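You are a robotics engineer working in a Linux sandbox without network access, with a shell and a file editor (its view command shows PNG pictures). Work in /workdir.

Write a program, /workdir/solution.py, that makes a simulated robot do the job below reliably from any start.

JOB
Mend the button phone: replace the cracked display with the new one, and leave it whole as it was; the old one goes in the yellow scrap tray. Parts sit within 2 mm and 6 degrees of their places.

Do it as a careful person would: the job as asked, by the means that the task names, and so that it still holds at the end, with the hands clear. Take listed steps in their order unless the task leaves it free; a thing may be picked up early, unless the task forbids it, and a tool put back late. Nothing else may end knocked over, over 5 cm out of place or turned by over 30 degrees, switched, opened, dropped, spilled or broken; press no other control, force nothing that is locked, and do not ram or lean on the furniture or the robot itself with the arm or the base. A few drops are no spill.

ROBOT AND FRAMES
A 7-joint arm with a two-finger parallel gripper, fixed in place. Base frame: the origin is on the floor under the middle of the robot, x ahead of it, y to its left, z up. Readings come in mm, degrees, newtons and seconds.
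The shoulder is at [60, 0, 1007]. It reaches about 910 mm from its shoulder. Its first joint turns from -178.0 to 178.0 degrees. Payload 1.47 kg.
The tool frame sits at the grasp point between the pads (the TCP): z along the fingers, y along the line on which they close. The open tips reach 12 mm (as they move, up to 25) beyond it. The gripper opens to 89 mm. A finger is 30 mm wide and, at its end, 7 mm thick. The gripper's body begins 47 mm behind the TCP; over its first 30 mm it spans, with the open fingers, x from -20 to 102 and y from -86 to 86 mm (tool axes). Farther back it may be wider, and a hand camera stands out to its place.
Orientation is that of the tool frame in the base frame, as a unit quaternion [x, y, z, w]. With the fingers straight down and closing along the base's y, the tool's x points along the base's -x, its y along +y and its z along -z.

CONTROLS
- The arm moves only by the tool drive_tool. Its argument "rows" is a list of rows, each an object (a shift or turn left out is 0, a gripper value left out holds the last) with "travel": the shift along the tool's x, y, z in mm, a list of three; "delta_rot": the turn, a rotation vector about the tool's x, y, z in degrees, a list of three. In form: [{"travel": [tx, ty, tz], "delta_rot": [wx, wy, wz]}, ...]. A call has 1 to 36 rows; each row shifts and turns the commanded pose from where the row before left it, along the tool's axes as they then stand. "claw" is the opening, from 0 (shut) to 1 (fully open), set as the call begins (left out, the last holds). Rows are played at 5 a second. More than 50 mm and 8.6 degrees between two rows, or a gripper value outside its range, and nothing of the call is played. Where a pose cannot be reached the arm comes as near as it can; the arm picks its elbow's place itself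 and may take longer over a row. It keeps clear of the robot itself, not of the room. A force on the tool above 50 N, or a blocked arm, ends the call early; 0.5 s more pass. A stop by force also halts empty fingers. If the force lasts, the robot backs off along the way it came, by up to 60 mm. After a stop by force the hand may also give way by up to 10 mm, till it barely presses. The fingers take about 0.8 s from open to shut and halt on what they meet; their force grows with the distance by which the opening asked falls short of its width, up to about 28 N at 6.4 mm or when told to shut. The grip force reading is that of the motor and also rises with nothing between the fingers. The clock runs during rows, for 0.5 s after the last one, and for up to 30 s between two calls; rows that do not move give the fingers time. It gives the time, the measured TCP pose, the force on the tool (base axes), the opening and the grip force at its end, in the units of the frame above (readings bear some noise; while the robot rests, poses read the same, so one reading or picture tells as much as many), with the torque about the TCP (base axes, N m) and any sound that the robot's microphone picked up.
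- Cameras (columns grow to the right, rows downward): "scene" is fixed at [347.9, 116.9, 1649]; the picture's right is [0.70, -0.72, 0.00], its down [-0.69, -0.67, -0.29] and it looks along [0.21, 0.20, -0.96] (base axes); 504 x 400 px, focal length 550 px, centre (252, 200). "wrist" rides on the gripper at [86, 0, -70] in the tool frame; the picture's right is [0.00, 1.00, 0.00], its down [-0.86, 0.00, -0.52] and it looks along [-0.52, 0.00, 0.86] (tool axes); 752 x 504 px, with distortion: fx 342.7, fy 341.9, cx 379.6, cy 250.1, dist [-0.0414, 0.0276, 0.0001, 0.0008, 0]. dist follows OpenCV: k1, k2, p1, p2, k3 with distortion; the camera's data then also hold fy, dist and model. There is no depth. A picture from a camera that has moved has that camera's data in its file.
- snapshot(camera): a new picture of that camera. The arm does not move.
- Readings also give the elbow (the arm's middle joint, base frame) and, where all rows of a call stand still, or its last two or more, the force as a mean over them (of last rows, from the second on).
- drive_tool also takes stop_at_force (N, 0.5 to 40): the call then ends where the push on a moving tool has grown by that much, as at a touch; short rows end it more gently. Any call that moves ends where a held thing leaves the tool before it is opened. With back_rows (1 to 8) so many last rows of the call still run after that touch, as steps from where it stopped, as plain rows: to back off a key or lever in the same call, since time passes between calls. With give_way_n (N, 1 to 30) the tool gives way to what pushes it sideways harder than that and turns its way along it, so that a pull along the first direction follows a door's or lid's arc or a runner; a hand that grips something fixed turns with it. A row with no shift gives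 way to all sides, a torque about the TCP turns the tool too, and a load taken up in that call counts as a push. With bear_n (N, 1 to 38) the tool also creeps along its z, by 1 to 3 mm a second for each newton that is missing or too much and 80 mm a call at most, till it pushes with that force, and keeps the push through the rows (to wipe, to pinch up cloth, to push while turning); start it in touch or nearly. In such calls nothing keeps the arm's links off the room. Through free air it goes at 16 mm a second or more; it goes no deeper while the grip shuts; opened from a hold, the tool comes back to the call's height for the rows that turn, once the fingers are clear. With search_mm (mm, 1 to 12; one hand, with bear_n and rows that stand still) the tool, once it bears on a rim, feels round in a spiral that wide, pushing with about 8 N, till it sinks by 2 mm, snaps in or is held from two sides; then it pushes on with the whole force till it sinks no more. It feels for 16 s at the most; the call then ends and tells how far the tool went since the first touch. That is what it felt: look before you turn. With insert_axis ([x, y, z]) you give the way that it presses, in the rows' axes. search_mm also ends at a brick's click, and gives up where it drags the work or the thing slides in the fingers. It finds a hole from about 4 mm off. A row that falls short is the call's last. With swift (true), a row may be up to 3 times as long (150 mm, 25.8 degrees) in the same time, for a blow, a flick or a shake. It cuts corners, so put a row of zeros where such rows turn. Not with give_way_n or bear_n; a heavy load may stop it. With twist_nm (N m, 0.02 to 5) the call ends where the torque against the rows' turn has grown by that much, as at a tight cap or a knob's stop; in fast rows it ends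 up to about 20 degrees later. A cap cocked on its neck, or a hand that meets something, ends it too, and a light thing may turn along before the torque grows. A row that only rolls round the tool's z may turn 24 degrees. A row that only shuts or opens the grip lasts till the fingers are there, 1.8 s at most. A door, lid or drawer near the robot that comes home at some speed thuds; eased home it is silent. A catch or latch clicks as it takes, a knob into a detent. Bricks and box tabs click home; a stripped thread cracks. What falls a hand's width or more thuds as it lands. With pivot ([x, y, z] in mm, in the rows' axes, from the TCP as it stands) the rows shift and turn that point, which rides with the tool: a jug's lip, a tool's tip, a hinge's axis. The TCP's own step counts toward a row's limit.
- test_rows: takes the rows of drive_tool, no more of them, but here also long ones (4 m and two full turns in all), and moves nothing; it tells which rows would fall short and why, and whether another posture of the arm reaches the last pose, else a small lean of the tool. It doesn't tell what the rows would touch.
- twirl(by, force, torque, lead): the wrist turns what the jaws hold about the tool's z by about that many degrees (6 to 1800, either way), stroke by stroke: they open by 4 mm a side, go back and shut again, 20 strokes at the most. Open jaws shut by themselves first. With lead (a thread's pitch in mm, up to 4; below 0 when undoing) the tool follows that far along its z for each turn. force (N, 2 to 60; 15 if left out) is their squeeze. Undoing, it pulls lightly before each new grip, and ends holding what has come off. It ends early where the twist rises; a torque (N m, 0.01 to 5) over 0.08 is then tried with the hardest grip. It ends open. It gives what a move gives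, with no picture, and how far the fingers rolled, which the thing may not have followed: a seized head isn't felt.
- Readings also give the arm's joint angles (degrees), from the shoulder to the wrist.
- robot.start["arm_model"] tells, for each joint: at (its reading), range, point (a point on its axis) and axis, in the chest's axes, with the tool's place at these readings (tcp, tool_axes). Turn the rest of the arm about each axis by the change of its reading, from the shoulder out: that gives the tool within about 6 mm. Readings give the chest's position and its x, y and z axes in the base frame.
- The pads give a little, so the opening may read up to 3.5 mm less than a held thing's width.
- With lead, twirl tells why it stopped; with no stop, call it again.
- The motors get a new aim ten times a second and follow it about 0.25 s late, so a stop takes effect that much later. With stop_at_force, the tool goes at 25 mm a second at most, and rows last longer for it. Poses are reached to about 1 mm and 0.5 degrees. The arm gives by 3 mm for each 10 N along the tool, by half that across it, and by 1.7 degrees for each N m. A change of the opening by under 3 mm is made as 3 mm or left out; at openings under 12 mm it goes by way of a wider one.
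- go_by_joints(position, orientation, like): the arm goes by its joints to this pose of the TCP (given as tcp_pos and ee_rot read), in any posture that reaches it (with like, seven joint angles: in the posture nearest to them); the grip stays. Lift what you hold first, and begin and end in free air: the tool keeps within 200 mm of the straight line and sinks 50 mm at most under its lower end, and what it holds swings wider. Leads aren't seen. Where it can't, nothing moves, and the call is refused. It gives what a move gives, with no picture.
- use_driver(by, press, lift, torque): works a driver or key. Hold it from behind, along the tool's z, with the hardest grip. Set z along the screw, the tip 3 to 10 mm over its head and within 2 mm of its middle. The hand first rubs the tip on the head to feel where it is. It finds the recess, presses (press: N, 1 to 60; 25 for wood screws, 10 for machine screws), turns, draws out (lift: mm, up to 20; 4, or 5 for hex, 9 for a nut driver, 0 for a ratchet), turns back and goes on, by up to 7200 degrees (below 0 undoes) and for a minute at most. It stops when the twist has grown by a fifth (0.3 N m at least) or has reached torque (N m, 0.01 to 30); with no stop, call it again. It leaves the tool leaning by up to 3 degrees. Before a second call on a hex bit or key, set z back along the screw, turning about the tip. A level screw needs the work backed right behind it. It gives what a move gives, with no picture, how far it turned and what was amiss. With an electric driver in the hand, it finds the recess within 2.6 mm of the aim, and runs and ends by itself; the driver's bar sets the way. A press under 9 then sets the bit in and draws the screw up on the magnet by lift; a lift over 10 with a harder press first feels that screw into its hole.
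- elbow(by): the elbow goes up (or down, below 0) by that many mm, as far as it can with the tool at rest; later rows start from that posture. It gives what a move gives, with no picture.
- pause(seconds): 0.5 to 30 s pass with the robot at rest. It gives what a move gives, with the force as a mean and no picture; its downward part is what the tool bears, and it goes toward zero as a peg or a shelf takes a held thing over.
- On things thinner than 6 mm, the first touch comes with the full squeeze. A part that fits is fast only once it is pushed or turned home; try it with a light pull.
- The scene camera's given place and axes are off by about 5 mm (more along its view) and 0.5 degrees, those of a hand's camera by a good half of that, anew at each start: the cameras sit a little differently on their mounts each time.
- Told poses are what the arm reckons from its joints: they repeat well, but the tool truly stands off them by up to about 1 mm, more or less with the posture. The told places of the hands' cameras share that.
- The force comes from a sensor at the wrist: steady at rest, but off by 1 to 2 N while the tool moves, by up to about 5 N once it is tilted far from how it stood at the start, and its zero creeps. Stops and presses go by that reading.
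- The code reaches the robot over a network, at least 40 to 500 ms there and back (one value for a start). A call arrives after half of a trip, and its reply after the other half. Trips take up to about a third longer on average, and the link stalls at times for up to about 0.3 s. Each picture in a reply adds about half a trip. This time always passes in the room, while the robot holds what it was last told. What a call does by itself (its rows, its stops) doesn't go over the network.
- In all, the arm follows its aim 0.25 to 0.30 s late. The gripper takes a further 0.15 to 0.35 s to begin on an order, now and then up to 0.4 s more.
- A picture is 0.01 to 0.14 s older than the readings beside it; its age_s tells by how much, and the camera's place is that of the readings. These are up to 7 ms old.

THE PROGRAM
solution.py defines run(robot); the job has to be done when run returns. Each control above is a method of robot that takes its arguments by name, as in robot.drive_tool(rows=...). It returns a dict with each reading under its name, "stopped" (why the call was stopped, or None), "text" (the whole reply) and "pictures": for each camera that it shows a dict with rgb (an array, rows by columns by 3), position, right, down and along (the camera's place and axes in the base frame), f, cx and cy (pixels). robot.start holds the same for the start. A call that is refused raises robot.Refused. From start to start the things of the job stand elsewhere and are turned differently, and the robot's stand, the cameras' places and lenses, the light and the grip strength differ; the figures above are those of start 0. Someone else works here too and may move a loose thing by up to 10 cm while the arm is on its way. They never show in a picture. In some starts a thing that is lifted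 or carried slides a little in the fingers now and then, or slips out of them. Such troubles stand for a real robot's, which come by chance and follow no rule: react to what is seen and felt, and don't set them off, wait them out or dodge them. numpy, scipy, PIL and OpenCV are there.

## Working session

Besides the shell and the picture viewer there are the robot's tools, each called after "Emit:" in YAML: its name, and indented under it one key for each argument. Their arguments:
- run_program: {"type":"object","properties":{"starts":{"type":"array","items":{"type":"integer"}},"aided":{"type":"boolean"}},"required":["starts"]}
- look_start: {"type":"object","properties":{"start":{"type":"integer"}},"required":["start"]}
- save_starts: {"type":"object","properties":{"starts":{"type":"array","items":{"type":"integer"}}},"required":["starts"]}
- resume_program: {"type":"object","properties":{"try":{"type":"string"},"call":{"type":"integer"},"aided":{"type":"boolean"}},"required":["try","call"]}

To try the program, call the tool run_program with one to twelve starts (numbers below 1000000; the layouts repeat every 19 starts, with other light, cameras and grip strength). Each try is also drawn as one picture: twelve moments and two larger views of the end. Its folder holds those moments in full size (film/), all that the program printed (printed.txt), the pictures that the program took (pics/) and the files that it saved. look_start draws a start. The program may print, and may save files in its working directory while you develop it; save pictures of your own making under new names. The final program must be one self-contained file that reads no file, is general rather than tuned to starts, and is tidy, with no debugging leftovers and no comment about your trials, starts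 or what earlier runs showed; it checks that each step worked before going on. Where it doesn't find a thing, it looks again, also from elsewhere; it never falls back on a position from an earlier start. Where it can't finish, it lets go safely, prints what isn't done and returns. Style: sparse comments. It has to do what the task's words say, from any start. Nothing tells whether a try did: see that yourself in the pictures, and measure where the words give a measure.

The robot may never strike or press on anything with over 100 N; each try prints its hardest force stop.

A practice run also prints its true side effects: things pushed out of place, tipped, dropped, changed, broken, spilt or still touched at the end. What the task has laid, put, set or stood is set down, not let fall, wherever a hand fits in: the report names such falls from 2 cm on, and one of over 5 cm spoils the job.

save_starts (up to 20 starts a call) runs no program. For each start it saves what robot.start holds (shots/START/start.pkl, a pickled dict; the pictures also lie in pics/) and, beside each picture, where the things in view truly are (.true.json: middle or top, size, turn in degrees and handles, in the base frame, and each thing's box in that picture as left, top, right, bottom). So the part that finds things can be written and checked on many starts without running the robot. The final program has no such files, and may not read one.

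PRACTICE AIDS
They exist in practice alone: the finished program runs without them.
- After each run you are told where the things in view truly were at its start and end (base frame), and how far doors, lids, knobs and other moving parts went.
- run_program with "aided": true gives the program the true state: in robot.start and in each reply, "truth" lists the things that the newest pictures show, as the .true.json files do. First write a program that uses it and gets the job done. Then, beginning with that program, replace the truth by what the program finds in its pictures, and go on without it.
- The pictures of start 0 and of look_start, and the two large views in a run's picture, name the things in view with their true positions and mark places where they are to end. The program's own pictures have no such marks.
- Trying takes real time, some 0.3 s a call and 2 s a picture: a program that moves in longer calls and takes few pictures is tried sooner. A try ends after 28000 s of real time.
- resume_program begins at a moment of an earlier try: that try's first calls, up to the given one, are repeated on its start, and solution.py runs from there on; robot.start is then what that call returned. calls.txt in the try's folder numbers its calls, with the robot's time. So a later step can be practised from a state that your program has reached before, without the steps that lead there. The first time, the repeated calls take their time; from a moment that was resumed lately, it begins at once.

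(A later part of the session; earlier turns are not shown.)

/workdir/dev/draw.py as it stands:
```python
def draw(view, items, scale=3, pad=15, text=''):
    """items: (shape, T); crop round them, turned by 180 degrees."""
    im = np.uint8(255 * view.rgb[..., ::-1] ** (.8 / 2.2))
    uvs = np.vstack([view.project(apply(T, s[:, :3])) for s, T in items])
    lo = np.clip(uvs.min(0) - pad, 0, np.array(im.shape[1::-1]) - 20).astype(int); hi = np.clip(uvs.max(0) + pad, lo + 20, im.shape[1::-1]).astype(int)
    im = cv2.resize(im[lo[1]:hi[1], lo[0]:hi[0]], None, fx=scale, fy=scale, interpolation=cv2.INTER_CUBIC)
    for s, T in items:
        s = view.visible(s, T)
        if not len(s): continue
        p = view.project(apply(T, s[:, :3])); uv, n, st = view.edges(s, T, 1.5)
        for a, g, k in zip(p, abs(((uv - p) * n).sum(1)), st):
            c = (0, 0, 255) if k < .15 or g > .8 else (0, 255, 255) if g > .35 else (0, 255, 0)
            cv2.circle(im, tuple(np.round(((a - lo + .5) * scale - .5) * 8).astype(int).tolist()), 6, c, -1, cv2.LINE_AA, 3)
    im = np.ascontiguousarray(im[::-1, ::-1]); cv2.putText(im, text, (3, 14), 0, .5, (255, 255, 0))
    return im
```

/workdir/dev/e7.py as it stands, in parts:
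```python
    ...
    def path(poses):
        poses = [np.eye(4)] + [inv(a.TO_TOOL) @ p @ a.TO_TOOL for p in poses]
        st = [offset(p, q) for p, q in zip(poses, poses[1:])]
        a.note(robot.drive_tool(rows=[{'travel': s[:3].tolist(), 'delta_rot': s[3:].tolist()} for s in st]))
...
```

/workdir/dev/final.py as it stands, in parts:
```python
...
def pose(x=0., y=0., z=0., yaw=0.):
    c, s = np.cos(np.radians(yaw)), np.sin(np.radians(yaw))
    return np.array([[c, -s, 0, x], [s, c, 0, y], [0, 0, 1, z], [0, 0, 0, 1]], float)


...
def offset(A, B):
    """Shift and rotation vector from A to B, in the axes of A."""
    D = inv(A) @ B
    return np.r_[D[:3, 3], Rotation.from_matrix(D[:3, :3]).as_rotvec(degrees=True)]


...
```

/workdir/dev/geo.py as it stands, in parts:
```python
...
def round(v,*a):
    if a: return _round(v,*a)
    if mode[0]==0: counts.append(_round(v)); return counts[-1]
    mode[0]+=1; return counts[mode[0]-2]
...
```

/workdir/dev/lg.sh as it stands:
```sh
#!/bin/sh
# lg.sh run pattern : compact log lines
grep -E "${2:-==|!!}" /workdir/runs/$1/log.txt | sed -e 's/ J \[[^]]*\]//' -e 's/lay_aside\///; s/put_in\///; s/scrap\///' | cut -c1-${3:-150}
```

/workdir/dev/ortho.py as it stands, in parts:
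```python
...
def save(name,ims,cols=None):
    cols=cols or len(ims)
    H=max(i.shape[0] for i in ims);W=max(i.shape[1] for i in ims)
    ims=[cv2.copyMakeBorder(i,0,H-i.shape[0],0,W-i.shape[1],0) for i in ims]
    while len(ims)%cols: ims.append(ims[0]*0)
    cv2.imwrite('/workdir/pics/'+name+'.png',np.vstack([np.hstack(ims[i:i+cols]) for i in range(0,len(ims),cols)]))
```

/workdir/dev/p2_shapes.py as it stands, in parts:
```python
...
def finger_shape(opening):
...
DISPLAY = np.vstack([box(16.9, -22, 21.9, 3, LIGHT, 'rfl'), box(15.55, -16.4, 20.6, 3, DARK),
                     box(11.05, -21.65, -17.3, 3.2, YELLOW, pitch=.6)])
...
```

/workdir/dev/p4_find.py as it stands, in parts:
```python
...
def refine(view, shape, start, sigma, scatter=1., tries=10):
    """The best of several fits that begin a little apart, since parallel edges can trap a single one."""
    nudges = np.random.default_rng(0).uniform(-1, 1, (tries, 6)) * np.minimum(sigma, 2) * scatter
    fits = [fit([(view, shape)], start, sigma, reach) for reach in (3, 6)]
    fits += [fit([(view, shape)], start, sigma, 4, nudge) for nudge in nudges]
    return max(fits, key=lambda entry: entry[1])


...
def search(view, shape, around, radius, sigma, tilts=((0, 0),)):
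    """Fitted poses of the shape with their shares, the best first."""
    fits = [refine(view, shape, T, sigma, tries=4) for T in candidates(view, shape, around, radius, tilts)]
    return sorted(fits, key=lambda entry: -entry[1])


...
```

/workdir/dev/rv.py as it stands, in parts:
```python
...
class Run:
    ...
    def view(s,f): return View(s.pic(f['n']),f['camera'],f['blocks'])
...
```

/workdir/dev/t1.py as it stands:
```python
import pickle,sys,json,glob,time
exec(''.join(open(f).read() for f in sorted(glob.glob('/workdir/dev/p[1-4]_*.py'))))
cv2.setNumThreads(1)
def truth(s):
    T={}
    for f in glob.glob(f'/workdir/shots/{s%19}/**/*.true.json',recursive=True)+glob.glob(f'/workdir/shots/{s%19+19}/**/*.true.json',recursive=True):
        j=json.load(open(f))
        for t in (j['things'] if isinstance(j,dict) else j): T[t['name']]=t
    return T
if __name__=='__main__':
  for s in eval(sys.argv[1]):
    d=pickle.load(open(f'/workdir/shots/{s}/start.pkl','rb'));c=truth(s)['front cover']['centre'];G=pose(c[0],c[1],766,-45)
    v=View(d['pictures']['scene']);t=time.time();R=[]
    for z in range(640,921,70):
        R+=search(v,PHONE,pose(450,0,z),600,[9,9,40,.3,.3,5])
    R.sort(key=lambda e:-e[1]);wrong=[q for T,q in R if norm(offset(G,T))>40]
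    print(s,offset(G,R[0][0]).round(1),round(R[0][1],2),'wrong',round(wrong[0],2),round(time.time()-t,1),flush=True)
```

```bash
cd /workdir/dev; for s in 0 4 7 14; do echo "--- $s"; ./lg.sh 018_start$s "==|!!|truth ear|left the tool" 130; done; ./lg.sh 018_start0 "truth (new|crack)|take_stock" 150
```

```text
--- 0
== STEP lay_aside front cover
      truth earpiece [-0.4 47.7 5.4 0.0] 0
== STEP lay_aside keypad
== STEP lay_aside bezel
      truth earpiece [0.3 47.0 13.4 0.0] 0
      truth earpiece [1.0 -10.3 14.4 0.0] 1
      truth earpiece [0.3 -11.0 4.4 0.0] 0
== POCKET True
== STEP scrap cracked display
102 188s set_down [-160.0 -0.3 7.1 0.1 -0.1 6.5] F [0.2 -0.4 -0.2] w 28.3 0.0 stopped in row 15: the held thing left the tool; the
!! SETBACK ('the cracked display slipped out',)
== STEP scrap cracked display
== STEP put_in new display
133 243s carry/travel [93.2 25.0 34.4 -0.1 0.1 -8.2] F [0.5 -0.9 -0.5] w 28.3 0.0 stopped in row 4: the held thing left the tool; 
!! SETBACK ('the new display slipped out',)
== STEP lay_aside new display
== STEP put_in new display
== SEAT new display True [-0.26 0.18 -0.38 0.12 -0.05 -0.05]
== STEP put_in bezel
== SEAT bezel False [0.47 -58.42 -0.45 -0.09 -0.27 0.18]
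      truth earpiece [-0.0 -11.6 12.3 1.0] 0
      truth earpiece [-0.0 46.4 13.3 1.0] 0
      truth earpiece [-0.6 47.2 14.3 1.0] 0
      truth earpiece [-0.6 47.2 5.3 1.0] 0
== SEAT bezel True [-0.08 0.46 -0.19 0.15 0.08 0.14]
== POCKET True
== STEP put_in keypad
== SEAT keypad True [-0.32 -0.19 -0.31 0.08 0.02 -0.06]
== STEP put_in front cover
== POCKET True
== SEAT front cover True [-0.34 0.02 1.16 -0.08 0.06 0.00]
== SEAT front cover True [-0.05 0.11 -0.13 -0.07 0.06 -0.00]
== STEP None None
--- 4
== STEP lay_aside front cover
      truth earpiece [-0.3 47.4 5.9 0.1] 0
== STEP lay_aside keypad
== STEP lay_aside bezel
      truth earpiece [-0.3 47.4 12.9 0.1] 0
      truth earpiece [-0.2 -10.5 13.9 0.1] 0
      truth earpiece [-0.2 -10.5 4.9 0.1] 0
== POCKET True
== STEP scrap cracked display
== STEP put_in new display
== SEAT new display True [-0.15 0.13 -0.21 0.10 -0.06 0.14]
== STEP put_in bezel
== SEAT bezel False [0.08 -57.76 -0.23 -0.31 -0.04 -0.04]
      truth earpiece [-0.2 -10.4 13.7 0.2] 0
      truth earpiece [-1.8 47.5 13.6 0.2] 0
      truth earpiece [-0.7 46.8 13.9 0.2] 0
      truth earpiece [-0.1 47.5 13.8 0.2] 0
      truth earpiece [-0.2 47.5 5.7 0.2] 0
== SEAT bezel True [0.44 -0.15 -0.10 -0.34 0.24 -0.10]
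== POCKET True
== STEP put_in keypad
== SEAT keypad True [0.10 -0.46 -0.09 0.17 -0.11 0.07]
== STEP put_in front cover
== POCKET True
== SEAT front cover True [-0.19 -0.18 1.16 0.00 0.06 -0.14]
== SEAT front cover True [-0.06 -0.05 0.07 0.01 0.07 0.01]
== STEP None None
--- 7
== STEP lay_aside front cover
      truth earpiece [-0.1 46.8 5.1 0.0] 0
== STEP lay_aside keypad
== STEP lay_aside bezel
      truth earpiece [0.6 46.1 13.1 0.0] 0
      truth earpiece [-0.8 -10.5 13.1 0.0] 0
      truth earpiece [-0.8 -10.5 4.1 0.0] 0
== POCKET True
== STEP scrap cracked display
== STEP put_in new display
== SEAT new display True [0.06 0.22 -0.21 0.28 0.08 0.03]
== STEP put_in bezel
== SEAT bezel False [-0.95 -57.48 -0.38 0.15 -0.34 -0.10]
      truth earpiece [-1.5 -10.7 13.3 -0.0] 0
      truth earpiece [-0.8 46.6 14.2 -0.0] 1
      truth earpiece [-0.9 46.5 13.4 0.1] 1
      truth earpiece [-0.2 47.1 5.4 0.1] 0
== SEAT bezel True [0.43 0.23 0.03 0.15 0.05 0.08]
== POCKET True
== STEP put_in keypad
== SEAT keypad True [-0.16 -0.38 -0.14 0.19 -0.19 0.23]
== STEP put_in front cover
== POCKET True
== SEAT front cover True [-0.30 0.12 1.34 0.29 -0.35 -0.02]
== SEAT front cover True [-0.03 0.09 -0.08 0.13 0.10 -0.01]
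== STEP None None
--- 14
== STEP lay_aside front cover
      truth earpiece [-0.2 46.5 4.4 0.0] 0
== STEP lay_aside keypad
== STEP lay_aside bezel
      truth earpiece [0.5 45.7 13.4 0.0] 0
      truth earpiece [-0.9 -10.8 13.4 0.0] 0
      truth earpiece [-0.1 -11.5 3.4 0.0] 0
== POCKET True
== STEP scrap cracked display
== STEP put_in new display
== SEAT new display True [-0.32 0.14 0.16 0.50 0.12 0.12]
== STEP put_in bezel
== SEAT bezel False [-0.32 -57.28 -0.41 0.48 0.22 -0.06]
      truth earpiece [0.6 -10.5 13.6 -0.1] 0
      truth earpiece [-0.0 46.8 12.6 -0.1] 0
      truth earpiece [0.5 47.5 5.0 -0.0] 0
== SEAT bezel True [0.01 0.64 0.21 0.41 -0.01 0.03]
== POCKET True
== STEP put_in keypad
== SEAT keypad True [0.02 0.48 -0.34 0.47 -0.06 -0.04]
== STEP put_in front cover
== POCKET True
== SEAT front cover True [0.08 0.08 1.50 0.31 -0.10 -0.18]
== SEAT front cover True [0.01 0.03 0.00 0.49 -0.07 -0.02]
== STEP None None
      truth new display [689.0 223.0 753.0 -58.0] 0
      truth cracked display [579.0 324.0 768.0 -45.0] 0
      truth cracked display [-0.4 20.9 11.4 0.0] 0
      truth cracked display [-159.5 -1.1 12.4 6.0] 0
105 193s take_stock/find/travel [-160.1 -0.4 51.8 0.1 -0.1 6.5] F [0.2 -0.5 -0.2] w 38.4 0.1
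106 195s take_stock/find [-160.1 -0.4 51.7 0.1 -0.1 6.5] F [0.3 -0.4 -0.4] w 55.6 0.1
      truth cracked display [-159.5 -1.1 -20.6 5.0] 0
   v33 take_stock/find DISPLAY 1.00 [-159.35 -0.19 -22.52 -0.15 -0.06 4.63] hand [0.56 0.05 -74.21 -0.21 0.10 -1.82] 
      truth new display [149.5 26.5 12.4 -13.0] 1
136 248s take_stock/find/travel [93.2 25.4 51.0 -0.1 0.1 -8.2] F [0.4 -0.8 -0.5] w 38.4 0.0
137 249s take_stock/find [93.1 25.0 50.8 -0.1 0.1 -8.2] F [0.2 -0.8 -0.4] w 55.6 0.0
      truth new display [101.4 22.3 -22.6 -10.0] 8
   v42 take_stock/find DISPLAY 0.07 [94.59 24.32 12.34 3.18 1.01 -6.25] hand [1.65 -0.46 -38.45 3.16 1.09 1.91] 
   v42 take_stock/find/spot:search DISPLAY 0.99 [101.22 23.24 -23.70 -1.31 -8.23 -9.57] hand [8.47 -0.55 -74.47 -0.65 -8.43 -1.44] [0.99 0.77 0.36 0.3
   v42 take_stock/find/spot:search DISPLAY 0.99 [101.22 23.23 -23.68 -1.33 -8.24 -9.57] hand [8.46 -0.56 -74.45 -0.66 -8.45 -1.44] [0.99 0.77 0.70 0.6
   v42 take_stock/find/spot:search DISPLAY 0.99 [101.21 23.21 -23.66 -1.34 -8.25 -9.57] hand [8.46 -0.57 -74.43 -0.68 -8.46 -1.43] [0.99 0.68 0.68 0.5
   v42 take_stock/find/spot:search DISPLAY 0.63 [105.95 153.53 -3.61 -0.45 0.75 89.33] hand [-5.38 129.07 -54.25 -0.58 0.56 97.48] [0.63 0.57 0.44 0.4
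      truth new display [-177.2 -130.5 -24.6 0.0] 0
      truth new display [-177.9 -131.2 11.4 0.0] 1
      truth new display [0.3 20.1 13.4 0.0] 0
      truth new display [0.1 19.8 1.1 -0.0] 0
      truth new display [-0.6 20.3 1.3 -0.0] 0
```

Emit:
run_program:
  starts: [8,9,11,12,13,15,16,17,20,21,37,29]
  aided: true

```text
start 8: the program ran to its end; ended at 681 s after 404 calls; force stops 0; side effects: none; picture: runs/019_start8/film.png
truly, at the start (base frame, mm): new display middle [607.0, 226.0, 753.0], turned -53.0 degrees; display bezel middle [511.0, 327.0, 769.0], turned -45.0 degrees; keypad middle [476.0, 292.0, 771.0], turned -45.0 degrees; front cover middle [494.0, 310.0, 768.0], turned -45.0 degrees; cracked display middle [508.0, 324.0, 768.0], turned -45.0 degrees; yellow scrap tray top [381.0, 423.0, 744.0], turned -45.0 degrees; scrap tray middle [381.0, 423.0, 751.0], turned -45.0 degrees; button phone leaflet middle [637.0, 435.0, 873.0], turned -44.0 degrees
truly, at the end (base frame, mm): new display middle [607.0, 226.0, 753.0], turned -53.0 degrees; display bezel middle [471.0, 286.0, 768.0], turned -45.0 degrees; earpiece middle [487.0, 302.0, 771.0], turned -45.0 degrees; keypad middle [403.0, 217.0, 745.0], turned -45.0 degrees; front cover middle [334.0, 285.0, 746.0], turned -45.0 degrees; cracked display middle [457.0, 365.0, 742.0], turned -32.0 degrees; yellow scrap tray top [381.0, 423.0, 744.0], turned -45.0 degrees; scrap tray middle [381.0, 423.0, 751.0], turned -45.0 degrees; button phone leaflet middle [637.0, 435.0, 873.0], turned -44.0 degrees; display rest middle [586.0, 163.0, 745.0], turned -53.0 degrees; round cell middle [737.0, 68.0, 776.0], turned -45.0 degrees; round cell middle [764.0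, 95.0, 776.0], turned -45.0 degrees; torch lens middle [667.0, -19.0, 746.0], turned -45.0 degrees; round cell middle [762.0, 42.0, 776.0], turned -45.0 degrees; round cell middle [789.0, 69.0, 776.0], turned -45.0 degrees
Trying again: the cracked display slipped out.
Trying again: the fingers do not get down beside the cracked display.
Trying again: the fingers do not get down beside the cracked display.
Trying again: the fingers do not get down beside the cracked display.
Trying again: the fingers do not get down beside the cracked display.
Trying again: the fingers do not get down beside the cracked display.
Trying again: the fingers do not get down beside the cracked display.
Trying again: the fingers do not get down beside the cracked display.
Trying again: the fingers do not get down beside the cracked display.
Trying again: the fingers do not get down beside the cracked display.
Trying again: the fingers do not get down beside the cracked display.
Trying again: the fingers do not get down beside the cracked display.
Trying again: the fingers do not get down beside the cracked display.
Trying again: the fingers do not get down beside the cracked display.
Trying again: the fingers do not get down beside the cracked display.
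Trying again: the fingers do not get down beside the cracked display.
Trying again: the fingers do not get down beside the cracked display.
Stopped: too many steps went wrong. Not done: scrapping the old display, fitting the new display, fitting the bezel, fitting the keypad, fitting the front cover

start 9: the program ran to its end; ended at 605 s after 336 calls; force stops 0; side effects: none; picture: runs/019_start9/film.png
truly, at the start (base frame, mm): new display middle [635.0, 186.0, 753.0], turned -43.0 degrees; display bezel middle [547.0, 292.0, 769.0], turned -45.0 degrees; keypad middle [511.0, 256.0, 771.0], turned -45.0 degrees; front cover middle [529.0, 274.0, 768.0], turned -45.0 degrees; cracked display middle [544.0, 289.0, 768.0], turned -45.0 degrees; yellow scrap tray top [416.0, 387.0, 744.0], turned -45.0 degrees; scrap tray middle [416.0, 387.0, 751.0], turned -45.0 degrees; button phone leaflet middle [663.0, 408.0, 873.0], turned -45.0 degrees
truly, at the end (base frame, mm): new display middle [544.0, 289.0, 768.0], turned -45.0 degrees; display bezel middle [547.0, 292.0, 769.0], turned -45.0 degrees; keypad middle [511.0, 256.0, 771.0], turned -45.0 degrees; front cover middle [529.0, 274.0, 768.0], turned -45.0 degrees; cracked display middle [420.0, 382.0, 746.0], turned -40.0 degrees; yellow scrap tray top [416.0, 387.0, 744.0], turned -45.0 degrees; scrap tray middle [416.0, 387.0, 751.0], turned -45.0 degrees; display rest middle [626.0, 120.0, 745.0], turned -43.0 degrees; button phone leaflet middle [663.0, 408.0, 873.0], turned -45.0 degrees; round cell middle [772.0, 32.0, 776.0], turned -45.0 degrees; round cell middle [799.0, 59.0, 776.0], turned -45.0 degrees; round cell middle [798.0, 7.0, 776.0], turned -45.0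 degrees; round cell middle [824.0, 34.0, 776.0], turned -45.0 degrees
Trying again: the fingers did not close on the cracked display.
Trying again: the fingers did not close on the cracked display.
Trying again: the fingers did not close on the cracked display.
Trying again: the fingers did not close on the cracked display.
Trying again: the cracked display slipped out.
Trying again: the cracked display slipped out.

start 11: the program ran to its end; ended at 461 s after 220 calls; force stops 0; side effects: none; picture: runs/019_start11/film.png
truly, at the start (base frame, mm): new display middle [668.0, 280.0, 753.0], turned -39.0 degrees; display bezel middle [618.0, 363.0, 769.0], turned -45.0 degrees; keypad middle [582.0, 327.0, 771.0], turned -45.0 degrees; front cover middle [600.0, 345.0, 768.0], turned -45.0 degrees; cracked display middle [615.0, 360.0, 768.0], turned -45.0 degrees; yellow scrap tray top [487.0, 458.0, 744.0], turned -45.0 degrees; display rest middle [663.0, 213.0, 745.0], turned -39.0 degrees; scrap tray middle [487.0, 458.0, 751.0], turned -45.0 degrees
truly, at the end (base frame, mm): new display middle [614.0, 360.0, 768.0], turned -45.0 degrees; display bezel middle [618.0, 363.0, 769.0], turned -45.0 degrees; keypad middle [582.0, 327.0, 771.0], turned -45.0 degrees; front cover middle [600.0, 345.0, 768.0], turned -45.0 degrees; cracked display middle [486.0, 458.0, 746.0], turned -39.0 degrees; yellow scrap tray top [487.0, 458.0, 744.0], turned -45.0 degrees; display rest middle [663.0, 213.0, 745.0], turned -39.0 degrees; scrap tray middle [487.0, 458.0, 751.0], turned -45.0 degrees; button phone leaflet middle [768.0, 459.0, 873.0], turned -42.0 degrees; round cell middle [843.0, 103.0, 776.0], turned -45.0 degrees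; torch lens middle [773.0, 16.0, 746.0], turned -45.0 degrees; round cell middle [870.0, 130.0, 776.0], turned -45.0 degrees; round cell middle [868.0, 78.0, 776.0], turned -45.0 degrees; round cell middle [895.0, 104.0, 776.0], turned -45.0 degrees
Trying again: the front cover slipped out.

start 12: the program ran to its end; ended at 362 s after 207 calls; force stops 0; side effects: none; picture: runs/019_start12/film.png
truly, at the start (base frame, mm): new display middle [661.0, 295.0, 753.0], turned -61.0 degrees; display bezel middle [582.0, 398.0, 769.0], turned -45.0 degrees; keypad middle [546.0, 362.0, 771.0], turned -45.0 degrees; front cover middle [564.0, 380.0, 768.0], turned -45.0 degrees; cracked display middle [579.0, 395.0, 768.0], turned -45.0 degrees; yellow scrap tray top [451.0, 493.0, 744.0], turned -45.0 degrees; display rest middle [631.0, 235.0, 745.0], turned -61.0 degrees; torch lens middle [738.0, 51.0, 746.0], turned -45.0 degrees
truly, at the end (base frame, mm): new display middle [579.0, 395.0, 768.0], turned -45.0 degrees; display bezel middle [582.0, 399.0, 769.0], turned -45.0 degrees; keypad middle [546.0, 362.0, 771.0], turned -45.0 degrees; front cover middle [564.0, 380.0, 768.0], turned -45.0 degrees; cracked display middle [452.0, 494.0, 746.0], turned -35.0 degrees; yellow scrap tray top [451.0, 494.0, 744.0], turned -45.0 degrees; display rest middle [631.0, 235.0, 745.0], turned -61.0 degrees; scrap tray middle [451.0, 494.0, 751.0], turned -45.0 degrees; button phone leaflet middle [719.0, 513.0, 873.0], turned -47.0 degrees; round cell middle [808.0, 138.0, 776.0], turned -45.0 degrees; torch lens middle [738.0, 51.0, 746.0], turned -45.0 degrees; round cell middle [834.0, 165.0, 776.0], turned -45.0 degrees; round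 cell middle [833.0, 113.0, 776.0], turned -45.0 degrees; round cell middle [860.0, 140.0, 776.0], turned -45.0 degrees

start 13: the program ran to its end; ended at 406 s after 211 calls; force stops 0; side effects: none; picture: runs/019_start13/film.png
truly, at the start (base frame, mm): new display middle [610.0, 129.0, 753.0], turned -39.0 degrees; display bezel middle [511.0, 257.0, 769.0], turned -45.0 degrees; keypad middle [476.0, 221.0, 771.0], turned -45.0 degrees; front cover middle [494.0, 239.0, 768.0], turned -45.0 degrees; cracked display middle [508.0, 254.0, 768.0], turned -45.0 degrees; yellow scrap tray top [380.0, 352.0, 744.0], turned -45.0 degrees; torch lens middle [667.0, -90.0, 746.0], turned -45.0 degrees; display rest middle [605.0, 63.0, 745.0], turned -39.0 degrees
truly, at the end (base frame, mm): new display middle [508.0, 253.0, 768.0], turned -45.0 degrees; display bezel middle [511.0, 257.0, 769.0], turned -45.0 degrees; keypad middle [475.0, 220.0, 771.0], turned -45.0 degrees; front cover middle [494.0, 239.0, 768.0], turned -45.0 degrees; cracked display middle [385.0, 347.0, 746.0], turned -39.0 degrees; yellow scrap tray top [381.0, 352.0, 744.0], turned -45.0 degrees; scrap tray middle [381.0, 352.0, 751.0], turned -45.0 degrees; display rest middle [605.0, 63.0, 745.0], turned -39.0 degrees; button phone leaflet middle [654.0, 365.0, 873.0], turned -42.0 degrees; round cell middle [737.0, -3.0, 776.0], turned -45.0 degrees; torch lens middle [667.0, -90.0, 746.0], turned -45.0 degrees; round cell middle [764.0, 24.0, 776.0], turned -45.0 degrees; round cell middle [762.0, -28.0, 776.0], turned -45.0 degrees; round cell middle [789.0, -2.0, 776.0], turned -45.0 degrees

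start 15: the program ran to its end; ended at 392 s after 205 calls; force stops 0; side effects: none; picture: runs/019_start15/film.png
truly, at the start (base frame, mm): new display middle [715.0, 225.0, 753.0], turned -56.0 degrees; display bezel middle [618.0, 363.0, 769.0], turned -45.0 degrees; keypad middle [582.0, 327.0, 771.0], turned -45.0 degrees; front cover middle [600.0, 345.0, 768.0], turned -45.0 degrees; cracked display middle [615.0, 360.0, 768.0], turned -45.0 degrees; yellow scrap tray top [487.0, 458.0, 744.0], turned -45.0 degrees; display rest middle [691.0, 162.0, 745.0], turned -56.0 degrees; torch lens middle [773.0, 16.0, 746.0], turned -45.0 degrees
truly, at the end (base frame, mm): new display middle [614.0, 360.0, 768.0], turned -45.0 degrees; display bezel middle [618.0, 363.0, 769.0], turned -45.0 degrees; keypad middle [582.0, 327.0, 771.0], turned -45.0 degrees; front cover middle [600.0, 345.0, 768.0], turned -45.0 degrees; cracked display middle [484.0, 465.0, 746.0], turned -38.0 degrees; yellow scrap tray top [487.0, 458.0, 744.0], turned -45.0 degrees; scrap tray middle [487.0, 458.0, 751.0], turned -45.0 degrees; display rest middle [691.0, 162.0, 745.0], turned -56.0 degrees; button phone leaflet middle [755.0, 481.0, 873.0], turned -47.0 degrees; round cell middle [843.0, 103.0, 776.0], turned -45.0 degrees; torch lens middle [773.0, 16.0, 746.0], turned -45.0 degrees; round cell middle [870.0, 130.0, 776.0], turned -45.0 degrees; round cell middle [868.0, 78.0, 776.0], turned -45.0 degrees; round cell middle [895.0, 104.0, 776.0], turned -45.0 degrees

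start 16: the program ran to its end; ended at 369 s after 203 calls; force stops 0; side effects: none; picture: runs/019_start16/film.png
truly, at the start (base frame, mm): new display middle [665.0, 335.0, 753.0], turned -37.0 degrees; display bezel middle [618.0, 433.0, 769.0], turned -45.0 degrees; keypad middle [582.0, 398.0, 771.0], turned -45.0 degrees; front cover middle [600.0, 416.0, 768.0], turned -45.0 degrees; cracked display middle [615.0, 430.0, 768.0], turned -45.0 degrees; yellow scrap tray top [487.0, 529.0, 744.0], turned -45.0 degrees; scrap tray middle [487.0, 529.0, 751.0], turned -45.0 degrees; display rest middle [663.0, 269.0, 745.0], turned -37.0 degrees
truly, at the end (base frame, mm): new display middle [614.0, 430.0, 768.0], turned -45.0 degrees; display bezel middle [618.0, 433.0, 769.0], turned -45.0 degrees; keypad middle [582.0, 397.0, 771.0], turned -45.0 degrees; front cover middle [600.0, 416.0, 768.0], turned -45.0 degrees; cracked display middle [485.0, 528.0, 746.0], turned -35.0 degrees; yellow scrap tray top [487.0, 529.0, 744.0], turned -45.0 degrees; display rest middle [663.0, 269.0, 745.0], turned -37.0 degrees; scrap tray middle [487.0, 529.0, 751.0], turned -45.0 degrees; button phone leaflet middle [792.0, 506.0, 873.0], turned -43.0 degrees; round cell middle [843.0, 174.0, 776.0], turned -45.0 degrees; torch lens middle [773.0, 87.0, 746.0], turned -45.0 degrees; round cell middle [870.0, 201.0, 776.0], turned -45.0 degrees; round cell middle [868.0, 148.0, 776.0], turned -45.0 degrees; round cell middle [895.0, 175.0, 776.0], turned -45.0 degrees

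start 17: the program ran to its end; ended at 368 s after 201 calls; force stops 0; side effects: none; picture: runs/019_start17/film.png
truly, at the start (base frame, mm): new display middle [573.0, 355.0, 753.0], turned -34.0 degrees; display bezel middle [511.0, 469.0, 769.0], turned -45.0 degrees; keypad middle [476.0, 433.0, 771.0], turned -45.0 degrees; front cover middle [494.0, 451.0, 768.0], turned -45.0 degrees; cracked display middle [509.0, 466.0, 768.0], turned -45.0 degrees; yellow scrap tray top [381.0, 564.0, 744.0], turned -45.0 degrees; scrap tray middle [381.0, 564.0, 751.0], turned -45.0 degrees
truly, at the end (base frame, mm): new display middle [509.0, 466.0, 768.0], turned -45.0 degrees; display bezel middle [512.0, 469.0, 769.0], turned -45.0 degrees; keypad middle [476.0, 433.0, 771.0], turned -45.0 degrees; front cover middle [494.0, 451.0, 768.0], turned -45.0 degrees; cracked display middle [382.0, 565.0, 746.0], turned -25.0 degrees; yellow scrap tray top [381.0, 564.0, 744.0], turned -45.0 degrees; display rest middle [573.0, 288.0, 745.0], turned -34.0 degrees; scrap tray middle [381.0, 564.0, 751.0], turned -45.0 degrees; button phone leaflet middle [619.0, 612.0, 873.0], turned -46.0 degrees; round cell middle [737.0, 209.0, 776.0], turned -45.0 degrees; torch lens middle [667.0, 122.0, 746.0], turned -45.0 degrees; round cell middle [764.0, 236.0, 776.0], turned -45.0 degrees; round cell middle [762.0, 184.0, 776.0], turned -45.0 degrees; round cell middle [789.0, 211.0, 776.0], turned -45.0 degrees

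start 20: the program ran to its end; ended at 493 s after 260 calls; force stops 0; side effects: none; picture: runs/019_start20/film.png
truly, at the start (base frame, mm): new display middle [652.0, 316.0, 753.0], turned -39.0 degrees; display bezel middle [547.0, 434.0, 769.0], turned -45.0 degrees; keypad middle [511.0, 398.0, 771.0], turned -45.0 degrees; front cover middle [529.0, 416.0, 768.0], turned -45.0 degrees; cracked display middle [544.0, 431.0, 768.0], turned -45.0 degrees; yellow scrap tray top [416.0, 529.0, 744.0], turned -45.0 degrees; display rest middle [647.0, 250.0, 745.0], turned -39.0 degrees; torch lens middle [702.0, 87.0, 746.0], turned -45.0 degrees; round cell middle [772.0, 174.0, 776.0], turned -45.0 degrees; scrap tray middle [416.0, 529.0, 751.0], turned -45.0 degrees; round cell middle [799.0, 201.0, 776.0], turned -45.0 degrees; round cell middle [798.0, 148.0, 776.0], turned -45.0 degrees; button phone leaflet middle [650.0, 589.0, 873.0], turned -47.0 degrees; round cell middle [824.0, 175.0, 776.0], turned -45.0 degrees; round cell middle [823.0, 123.0, 776.0], turned -45.0 degrees; round cell middle [850.0, 150.0, 776.0], turned -45.0 degrees
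truly, at the end (base frame, mm): new display middle [544.0, 430.0, 768.0], turned -45.0 degrees; display bezel middle [547.0, 434.0, 769.0], turned -45.0 degrees; keypad middle [511.0, 398.0, 771.0], turned -45.0 degrees; front cover middle [529.0, 416.0, 768.0], turned -45.0 degrees; cracked display middle [417.0, 530.0, 746.0], turned -30.0 degrees; yellow scrap tray top [416.0, 529.0, 744.0], turned -45.0 degrees; scrap tray middle [416.0, 529.0, 751.0], turned -45.0 degrees; display rest middle [647.0, 250.0, 745.0], turned -39.0 degrees; button phone leaflet middle [650.0, 589.0, 873.0], turned -47.0 degrees; round cell middle [772.0, 174.0, 776.0], turned -45.0 degrees; torch lens middle [702.0, 87.0, 746.0], turned -45.0 degrees; round cell middle [799.0, 201.0, 776.0], turned -45.0 degrees; round cell middle [798.0, 148.0, 776.0], turned -45.0 degrees; round cell middle [824.0, 175.0, 776.0], turned -45.0 degrees
Trying again: the fingers did not close on the cracked display.
Trying again: the fingers did not close on the cracked display.
Trying again: the front cover is no longer under the hand.

start 21: the program ran to its end; ended at 380 s after 202 calls; force stops 0; side effects: none; picture: runs/019_start21/film.png
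truly, at the start (base frame, mm): new display middle [609.0, 237.0, 753.0], turned -44.0 degrees; display bezel middle [547.0, 363.0, 769.0], turned -45.0 degrees; keypad middle [511.0, 327.0, 771.0], turned -45.0 degrees; front cover middle [529.0, 345.0, 768.0], turned -45.0 degrees; cracked display middle [544.0, 360.0, 768.0], turned -45.0 degrees; yellow scrap tray top [416.0, 458.0, 744.0], turned -45.0 degrees; scrap tray middle [416.0, 458.0, 751.0], turned -45.0 degrees
truly, at the end (base frame, mm): new display middle [544.0, 360.0, 768.0], turned -45.0 degrees; display bezel middle [547.0, 363.0, 768.0], turned -45.0 degrees; keypad middle [511.0, 327.0, 771.0], turned -45.0 degrees; front cover middle [529.0, 345.0, 768.0], turned -45.0 degrees; cracked display middle [416.0, 458.0, 746.0], turned -34.0 degrees; yellow scrap tray top [416.0, 458.0, 744.0], turned -45.0 degrees; display rest middle [598.0, 171.0, 745.0], turned -44.0 degrees; scrap tray middle [416.0, 458.0, 751.0], turned -45.0 degrees; button phone leaflet middle [675.0, 483.0, 873.0], turned -44.0 degrees; round cell middle [772.0, 103.0, 776.0], turned -45.0 degrees; torch lens middle [702.0, 16.0, 746.0], turned -45.0 degrees; round cell middle [799.0, 130.0, 776.0], turned -45.0 degrees; round cell middle [798.0, 78.0, 776.0], turned -45.0 degrees; round cell middle [825.0, 104.0, 776.0], turned -45.0 degrees

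start 37: the program ran to its end; ended at 5 s after 3 calls; force stops 0; side effects: none; picture: runs/019_start37/film.png
truly, at the start (base frame, mm): new display middle [574.0, 283.0, 753.0], turned -61.0 degrees; display bezel middle [441.0, 398.0, 769.0], turned -45.0 degrees; keypad middle [405.0, 362.0, 771.0], turned -45.0 degrees; front cover middle [423.0, 380.0, 768.0], turned -45.0 degrees; cracked display middle [438.0, 395.0, 768.0], turned -45.0 degrees; yellow scrap tray top [310.0, 493.0, 744.0], turned -45.0 degrees; scrap tray middle [310.0, 493.0, 751.0], turned -45.0 degrees
truly, at the end (base frame, mm): new display middle [574.0, 283.0, 753.0], turned -61.0 degrees; display bezel middle [441.0, 398.0, 769.0], turned -45.0 degrees; keypad middle [405.0, 362.0, 771.0], turned -45.0 degrees; front cover middle [423.0, 380.0, 768.0], turned -45.0 degrees; cracked display middle [438.0, 395.0, 768.0], turned -45.0 degrees; yellow scrap tray top [310.0, 493.0, 744.0], turned -45.0 degrees; scrap tray middle [310.0, 493.0, 751.0], turned -45.0 degrees
Stopped: it found no way there; nothing moved. Not done: scrapping the old display, fitting the new display, fitting the bezel, fitting the earpiece, fitting the keypad, fitting the front cover

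start 29: the program ran to its end; ended at 442 s after 221 calls; force stops 0; side effects: none; picture: runs/019_start29/film.png
truly, at the start (base frame, mm): new display middle [747.0, 224.0, 753.0], turned -43.0 degrees; display bezel middle [653.0, 327.0, 769.0], turned -45.0 degrees; keypad middle [617.0, 292.0, 771.0], turned -45.0 degrees; front cover middle [635.0, 310.0, 768.0], turned -45.0 degrees; cracked display middle [650.0, 324.0, 768.0], turned -45.0 degrees; yellow scrap tray top [522.0, 423.0, 744.0], turned -45.0 degrees; scrap tray middle [522.0, 423.0, 751.0], turned -45.0 degrees
truly, at the end (base frame, mm): new display middle [650.0, 324.0, 768.0], turned -45.0 degrees; display bezel middle [653.0, 327.0, 769.0], turned -45.0 degrees; keypad middle [617.0, 291.0, 771.0], turned -45.0 degrees; front cover middle [635.0, 310.0, 768.0], turned -45.0 degrees; cracked display middle [521.0, 422.0, 746.0], turned -44.0 degrees; yellow scrap tray top [522.0, 423.0, 744.0], turned -45.0 degrees; scrap tray middle [522.0, 423.0, 751.0], turned -45.0 degrees; display rest middle [738.0, 158.0, 745.0], turned -43.0 degrees; button phone leaflet middle [785.0, 439.0, 873.0], turned -43.0 degrees; round cell middle [878.0, 68.0, 776.0], turned -45.0 degrees; torch lens middle [808.0, -19.0, 746.0], turned -45.0 degrees; round cell middle [905.0, 95.0, 776.0], turned -45.0 degrees; round cell middle [904.0, 42.0, 776.0], turned -45.0 degrees; round cell middle [931.0, 69.0, 776.0], turned -45.0 degrees
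Trying again: the fingers did not close on the bezel.
```

```bash
cd /workdir/dev; ./lg.sh 019_start9 "." 150 | grep -B12 -A3 "SETBACK" | grep -E "pick|SETBACK|truth" | cut -c1-135 | head -70
```

```text
91 175s pick [-0.1 20.9 51.6 -0.2 0.3 0.4] F [0.1 0.3 0.4] w 44.3 0.1
92 178s pick [-0.6 20.5 30.2 0.1 -0.1 -0.1] F [0.0 0.3 0.3] w 44.3 0.0
   v29 pick DISPLAY 0.97 [-0.50 20.99 -0.14 0.16 0.04 0.09] hand [-0.01 0.45 -30.38 0.10 0.19 0.23] 
94 180s pick [-0.7 21.4 24.0 0.1 -0.1 -0.1] F [0.1 0.3 0.5] w 44.3 0.1
   v30 pick DISPLAY 0.98 [-0.44 21.01 -0.25 0.24 -0.30 0.06] hand [0.20 -0.36 -24.30 0.18 -0.15 0.20] 
96 183s pick/close_on [-0.1 22.1 27.8 0.2 -0.2 -0.1] F [-0.4 -0.6 5.3] w 30.0 0.5
!! SETBACK ('the fingers did not close on the cracked display',)
112 208s pick [-1.1 21.3 51.3 -0.0 -0.1 0.4] F [-0.2 0.6 0.5] w 44.1 0.1
113 211s pick [0.1 21.3 30.6 -0.0 -0.1 -0.1] F [0.0 0.6 0.5] w 44.1 0.1
114 212s pick [-1.3 21.2 30.7 -0.0 -0.1 -0.1] F [0.0 0.5 0.4] w 44.1 0.1
115 214s pick [-0.3 20.3 31.0 -0.0 -0.1 -0.1] F [0.1 0.4 0.6] w 44.1 0.0
   v35 pick DISPLAY 0.98 [-0.68 21.02 0.08 0.21 -0.08 0.14] hand [-0.39 0.76 -30.96 0.26 0.03 0.27] 
117 216s pick [-0.4 22.1 25.0 0.3 0.2 0.3] F [0.0 0.6 0.4] w 44.1 0.1
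118 218s pick [-0.4 22.1 25.1 0.3 0.2 0.3] F [-0.1 0.6 0.4] w 44.1 0.1
   v36 pick DISPLAY 0.98 [-0.46 21.49 -0.09 0.19 -0.09 0.04] hand [-0.01 -0.79 -25.23 -0.15 -0.32 -0.22] 
120 220s pick/close_on [0.9 22.4 27.4 0.4 0.3 0.3] F [-0.2 -1.1 4.1] w 30.9 2.7
!! SETBACK ('the fingers did not close on the cracked display',)
136 245s pick [-1.1 22.1 51.6 -0.0 -0.1 0.3] F [0.0 0.7 0.4] w 44.1 0.0
137 248s pick [-0.8 20.8 30.2 -0.3 0.2 -0.2] F [0.0 0.4 0.6] w 44.1 0.2
   v41 pick DISPLAY 0.98 [-0.67 21.40 -0.03 0.11 -0.03 -0.03] hand [0.30 0.76 -30.27 0.38 -0.27 0.22] 
139 250s pick [-0.8 21.1 24.8 0.4 0.3 -0.2] F [0.0 0.6 0.4] w 44.1 0.0
140 252s pick [-0.8 21.1 23.8 0.4 0.3 -0.2] F [-0.1 0.6 0.4] w 44.1 0.1
141 253s pick [-0.8 21.3 24.1 0.4 0.3 -0.2] F [-0.2 0.7 0.3] w 44.1 0.0
   v42 pick DISPLAY 0.98 [-0.72 21.33 -0.22 0.15 -0.03 -0.04] hand [0.20 -0.11 -24.36 -0.24 -0.37 0.20] 
143 256s pick/close_on [-0.4 21.9 27.8 0.4 -0.0 -0.1] F [-0.4 0.8 1.8] w 30.4 0.1 stopped in row 3: the held thing left the tool; the c
!! SETBACK ('the fingers did not close on the cracked display',)
158 279s pick [-0.6 21.1 51.7 0.4 -0.0 0.4] F [0.0 0.6 0.4] w 44.3 0.0
159 282s pick [-0.1 21.4 29.8 0.3 0.0 -0.1] F [0.1 0.6 0.3] w 44.3 0.0
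   v47 pick DISPLAY 0.98 [0.09 21.28 -0.27 0.13 -0.06 -0.06] hand [0.17 -0.28 -30.11 -0.12 -0.08 0.08] 
161 284s pick [0.1 21.8 25.6 -0.4 0.0 -0.1] F [0.0 0.7 0.3] w 44.3 0.1
162 286s pick [0.2 22.0 24.8 -0.4 0.0 -0.1] F [0.0 0.5 0.4] w 44.3 0.2
   v48 pick DISPLAY 0.99 [0.07 21.31 -0.07 0.11 -0.07 -0.01] hand [-0.13 -0.52 -24.92 0.47 -0.09 0.12] 
164 288s pick/close_on [-0.1 22.7 27.5 -0.1 0.0 0.0] F [-1.7 0.4 4.9] w 30.9 0.4
!! SETBACK ('the fingers did not close on the cracked display',)
180 314s pick [0.3 21.9 51.6 0.0 0.0 0.0] F [0.2 0.6 0.4] w 43.7 0.0
181 316s pick [0.1 21.2 30.4 0.0 0.0 0.0] F [0.2 0.6 0.3] w 43.7 0.1
   v53 pick DISPLAY 0.98 [-0.08 21.54 -0.08 0.18 -0.12 0.06] hand [-0.23 0.33 -30.52 0.18 -0.12 0.05] 
183 319s pick [-0.6 21.8 24.3 0.0 0.0 0.0] F [0.3 0.6 0.4] w 43.7 0.0
   v54 pick DISPLAY 0.98 [-0.13 21.42 -0.07 0.09 -0.02 0.04] hand [0.51 -0.42 -24.41 0.09 -0.02 0.03] 
185 322s pick/close_on [-0.5 21.8 24.6 -0.0 -0.1 0.0] F [0.4 0.8 0.3] w 35.9 16.1
186 323s pick/lift [0.1 21.4 30.4 -0.0 -0.1 0.0] F [0.2 0.3 0.1] w 30.0 0.1 stopped in row 4: the held thing left the tool; the command
!! SETBACK ('the cracked display slipped out',)
201 346s pick [0.4 21.6 51.4 -0.0 -0.1 -0.6] F [0.2 0.4 0.4] w 44.1 0.1
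202 349s pick [-0.8 21.0 30.4 -0.0 -0.1 -0.6] F [0.2 0.5 0.3] w 44.1 0.1
203 350s pick [-0.1 21.1 30.4 -0.0 -0.1 -0.6] F [0.2 0.4 0.2] w 44.1 0.0
   v59 pick DISPLAY 0.98 [-0.41 21.05 -0.30 0.18 -0.15 -0.42] hand [-0.40 -0.07 -30.74 0.22 -0.04 0.19] 
205 353s pick [-0.1 21.3 24.4 -0.1 -0.1 -0.1] F [0.1 0.4 0.4] w 44.1 0.1
   v60 pick DISPLAY 0.98 [-0.45 21.13 0.01 0.12 -0.25 -0.48] hand [-0.41 -0.09 -24.43 0.27 -0.19 -0.34] 
207 355s pick/close_on [-0.3 21.6 25.5 -0.2 0.2 0.0] F [-1.6 -0.4 4.4] w 34.4 12.7
208 357s pick/lift [-0.5 21.4 33.7 -0.2 0.2 0.0] F [0.3 0.5 0.3] w 30.0 0.1 stopped in row 5: the held thing left the tool; the command
!! SETBACK ('the cracked display slipped out',)
```

```bash
cd /workdir/dev && cat ../runs/019_start37/log.txt | cut -c1-200; cat ../runs/019_start37/calls.txt | cut -c1-300; ./lg.sh 019_start29 "." 150 | grep -B9  "SETBACK" | cut -c1-135;  ./lg.sh 019_start20 "." 150 | grep -B7  "SETBACK" | cut -c1-135
```

```text
      truth new display [574.0 283.0 753.0 -61.0] 0
      truth display bezel [441.0 398.0 769.0 -45.0] 0
      truth keypad [405.0 362.0 771.0 -45.0] 0
      truth front cover [423.0 380.0 768.0 -45.0] 0
      truth cracked display [438.0 395.0 768.0 -45.0] 0
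      truth scrap tray [310.0 493.0 751.0 -45.0] 0
   v1 find_phone:search PHONE 0.94 [412.84 373.49 767.29 -0.20 0.03 -45.06] hand [7.91 229.74 -269.41 -0.16 -0.12 44.94] [0.94 0.76 0.76 0.25 0.23]
2 4s let_go/open_hand [183.1 381.5 1036.7 0.0 0.0 -89.9] F [-0.2 0.0 0.1] w 88.8 0.0 J [-1 121 -108]
1 0.2 s snapshot
2 4.4 s drive_tool
   v44 sits/find_seat BOARD 0.91 [-0.02 0.23 0.36 0.02 0.03 -0.02] hand [-0.29 31.01 -51.06 0.07 0.11 0.19] 
      MISFIT [0.20 -58.50 -0.38 -0.03 -0.68 0.01]
== SEAT bezel False [0.20 -58.50 -0.38 -0.03 -0.68 0.01]
137 282s pick [0.1 -31.0 51.1 -0.1 -0.1 -0.2] F [0.2 0.2 -0.3] w 47.6 0.1
138 285s pick [0.3 -32.3 30.1 0.2 0.4 0.3] F [0.0 0.7 -0.4] w 47.6 0.0
   v45 pick BEZEL 0.93 [0.09 -33.79 -0.76 -0.02 0.16 -0.02] hand [0.00 -1.56 -30.86 -0.18 -0.27 -0.34] 
140 288s pick [-0.0 -32.4 23.5 -0.2 -0.1 -0.2] F [0.1 0.2 -0.2] w 47.6 0.1
   v46 pick BEZEL 0.93 [0.23 -33.76 -0.52 -0.02 -0.20 -0.04] hand [0.26 -1.31 -24.03 0.16 -0.14 0.15] 
142 290s pick/close_on [0.5 -31.0 27.4 0.2 -0.1 -0.2] F [0.1 0.1 4.4] w 33.5 0.3
!! SETBACK ('the fingers did not close on the bezel',)
      streaks 0.479
89 173s pick [0.1 20.6 51.6 0.2 -0.2 -0.1] F [0.2 -0.2 -0.2] w 44.4 0.0
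90 175s pick [-0.3 20.1 30.0 0.2 -0.2 -0.1] F [0.2 -0.2 0.0] w 44.4 0.0
   v29 pick DISPLAY 0.97 [-0.02 20.60 -0.54 -0.02 -0.03 -0.17] hand [0.15 0.40 -30.54 -0.19 0.16 -0.11] 
92 178s pick [0.5 19.9 23.9 -0.3 -0.0 -0.1] F [0.3 -0.2 -0.1] w 44.4 0.2
   v30 pick DISPLAY 0.97 [-0.03 20.39 -0.56 0.19 -0.11 -0.23] hand [-0.54 0.60 -24.46 0.45 -0.09 -0.17] 
94 181s pick/close_on [0.7 21.0 27.3 -0.2 0.2 -0.6] F [0.2 0.0 1.1] w 30.0 0.0 stopped in row 3: the held thing left the tool; the comm
!! SETBACK ('the fingers did not close on the cracked display',)
--
111 211s pick [0.8 20.7 30.3 0.1 -0.0 -0.7] F [0.1 -0.1 0.3] w 44.0 0.1
112 212s pick [0.3 20.7 30.0 0.1 -0.0 -0.7] F [0.4 -0.1 0.3] w 44.0 0.1
   v35 pick DISPLAY 0.96 [0.21 20.50 -0.47 0.27 -0.14 -0.36] hand [-0.09 -0.23 -30.48 0.17 -0.09 0.32] 
114 215s pick [0.0 19.8 25.9 0.1 -0.1 -0.2] F [0.3 -0.2 0.2] w 44.0 0.1
115 216s pick [0.1 19.9 25.3 0.1 -0.1 -0.2] F [0.3 -0.1 0.2] w 44.0 0.1
   v36 pick DISPLAY 0.94 [0.30 20.35 -0.39 0.19 -0.18 -0.44] hand [0.16 0.42 -25.70 0.12 -0.03 -0.23] 
117 218s pick/close_on [1.1 20.3 27.5 0.2 -0.1 -0.2] F [1.0 -1.0 3.3] w 30.0 0.5
!! SETBACK ('the fingers did not close on the cracked display',)
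--
217 407s find/travel [-100.6 -131.3 52.0 -0.2 -0.1 -0.1] F [0.0 0.3 0.6] w 50.4 0.2
218 409s find [-100.6 -131.3 51.9 -0.2 -0.1 -0.1] F [0.1 0.3 0.6] w 71.2 0.1
   v70 find COVER 0.96 [-100.02 -131.46 -25.83 0.32 0.10 -0.03] hand [0.51 0.04 -77.77 0.50 0.18 0.08] 
220 412s pick [-100.6 -131.2 51.9 -0.2 -0.1 -0.1] F [0.0 0.3 0.5] w 59.2 0.0
221 415s pick [-100.3 -131.1 7.6 -0.1 0.0 -0.3] F [0.1 -0.1 1.6] w 59.2 0.1 TOUCH
      truth front cover [-127.5 -144.9 -20.4 -0.0] 0
   v71 pick COVER 0.03 [-99.72 -133.86 -25.04 0.49 -2.89 1.31] hand [0.65 -2.65 -32.69 0.63 -2.92 1.56] 
!! SETBACK ('the front cover is no longer under the hand',)
```

```bash
cd /workdir/dev && cat > t8.py <<'E'
from rv import *
import re
np.set_printoptions(suppress=True,linewidth=200)
ims=[]
for d in sorted(glob.glob('/workdir/runs/01[89]_*')):
    name=os.path.basename(d)
    r=Run(name);L=open(d+'/log.txt').read().split('\n')
    if len(r.fits)<10: continue
    s=int(name.split('start')[1]);c=truth(s)['front cover']['centre'];G=pose(c[0],c[1],766,-45)
    f=[f for f in r.fits if f['shape']=='DISPLAY' and f['who'].endswith('pick')][1]
    v=r.view(f);op=44.
    i=[k for k,l in enumerate(L) if f"v{f['n']} " in l][0];op=float(re.search(r' w (\S+)',L[i-1] if ' w ' in L[i-1] else L[i-2]).group(1))
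    v.blocks=[]
    T,q=refine(v,finger_shape(op),f['hand'],(2,2,2,.01,.01,.01))
    print(name,[l for l in L if 'MOUNT' in l][0].strip()[6:],'disp vs truth',offset(G@pose(y=20.6),f['T'])[:3].round(1),'in hand',offset(f['hand'],f['T'])[:3].round(2),'fingers',offset(f['hand'],T)[:3].round(2),round(q,2),L[i+1].split(' w ')[1][:10])
    if name in('019_start9','019_start20','019_start12'): ims.append(draw(v,[(finger_shape(op),f['hand']),(DISPLAY,f['T'])],2.6,10,name))
save('a',ims,3)
E
python3 t8.py
```

```text
018_start0 True [-0.22 -83.02 64.20] disp vs truth [0.6 1.2 0.2] in hand [ -0.07   0.26 -24.22] fingers [ 0.    0.21 -0.28] 0.58 34.0 13.5 
018_start14 True [0.09 -89.34 71.06] disp vs truth [-0.2  1.6  0.8] in hand [  0.17   0.18 -24.31] fingers [-0.01  0.15 -0.03] 0.59 33.8 8.2 J
018_start4 True [-1.66 -83.42 64.95] disp vs truth [0.1 0.9 0.1] in hand [  0.05   0.26 -24.32] fingers [ 0.    0.03 -2.11] 0.51 34.0 12.3 
018_start7 True [-1.42 -85.38 66.11] disp vs truth [0.2 1.5 0.1] in hand [ -0.05   0.38 -24.29] fingers [-0.01 -0.06 -2.62] 0.61 34.0 10.4 
019_start11 True [0.52 -83.68 73.09] disp vs truth [-0.3  1.1  0. ] in hand [ -0.02   0.06 -24.6 ] fingers [-0.02 -0.26 -3.9 ] 0.57 34.0 11.0 
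019_start12 True [-1.37 -83.03 67.91] disp vs truth [0.  1.2 0.2] in hand [  0.15   0.49 -24.57] fingers [ 0.02 -0.08 -3.19] 0.6 33.9 12.0 
019_start13 True [1.66 -82.34 70.96] disp vs truth [-0.2  1.2  0.1] in hand [  0.26   0.05 -24.33] fingers [-0.   -0.03  0.23] 0.56 34.0 13.3 
019_start15 True [-3.20 -83.03 70.40] disp vs truth [-0.5  1.1 -0.1] in hand [ -0.02   0.37 -24.63] fingers [0.01 0.08 0.12] 0.59 33.9 13.3 
019_start16 True [2.31 -87.36 70.70] disp vs truth [ 0.3  0.4 -0.2] in hand [  0.01   0.09 -24.53] fingers [-0.04 -0.02 -2.99] 0.66 34.1 10.8 
019_start17 True [2.40 -84.36 69.42] disp vs truth [-0.2  1.4  0.7] in hand [ -0.12   0.38 -24.57] fingers [-0.03  0.02  0.17] 0.54 34.0 11.1 
019_start20 True [2.45 -86.01 70.43] disp vs truth [ 0.   0.8 -0.1] in hand [ -0.54   0.6  -24.46] fingers [ 0.02 -0.24  0.68] 0.58 30.0 0.0 J
019_start21 True [0.46 -91.94 75.48] disp vs truth [-0.   1.  -0.9] in hand [  0.24   0.18 -24.39] fingers [-0.03  0.1   0.09] 0.56 34.0 11.3 
019_start29 True [-0.06 -87.87 70.03] disp vs truth [ 0.5  0.6 -0. ] in hand [ -0.5   -0.13 -24.4 ] fingers [-0.02 -0.13 -5.16] 0.55 34.5 13.2 
019_start8 True [-0.38 -90.05 76.08] disp vs truth [-1.4  1.   0.7] in hand [  0.22  -0.09 -24.69] fingers [-0.02 -0.29  0.7 ] 0.49 34.1 13.4 
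019_start9 True [2.04 -91.87 70.11] disp vs truth [-0.4  1.3  0.1] in hand [  0.2   -0.36 -24.3 ] fingers [ 0.   -0.36  0.47] 0.58 30.0 0.5 J
```

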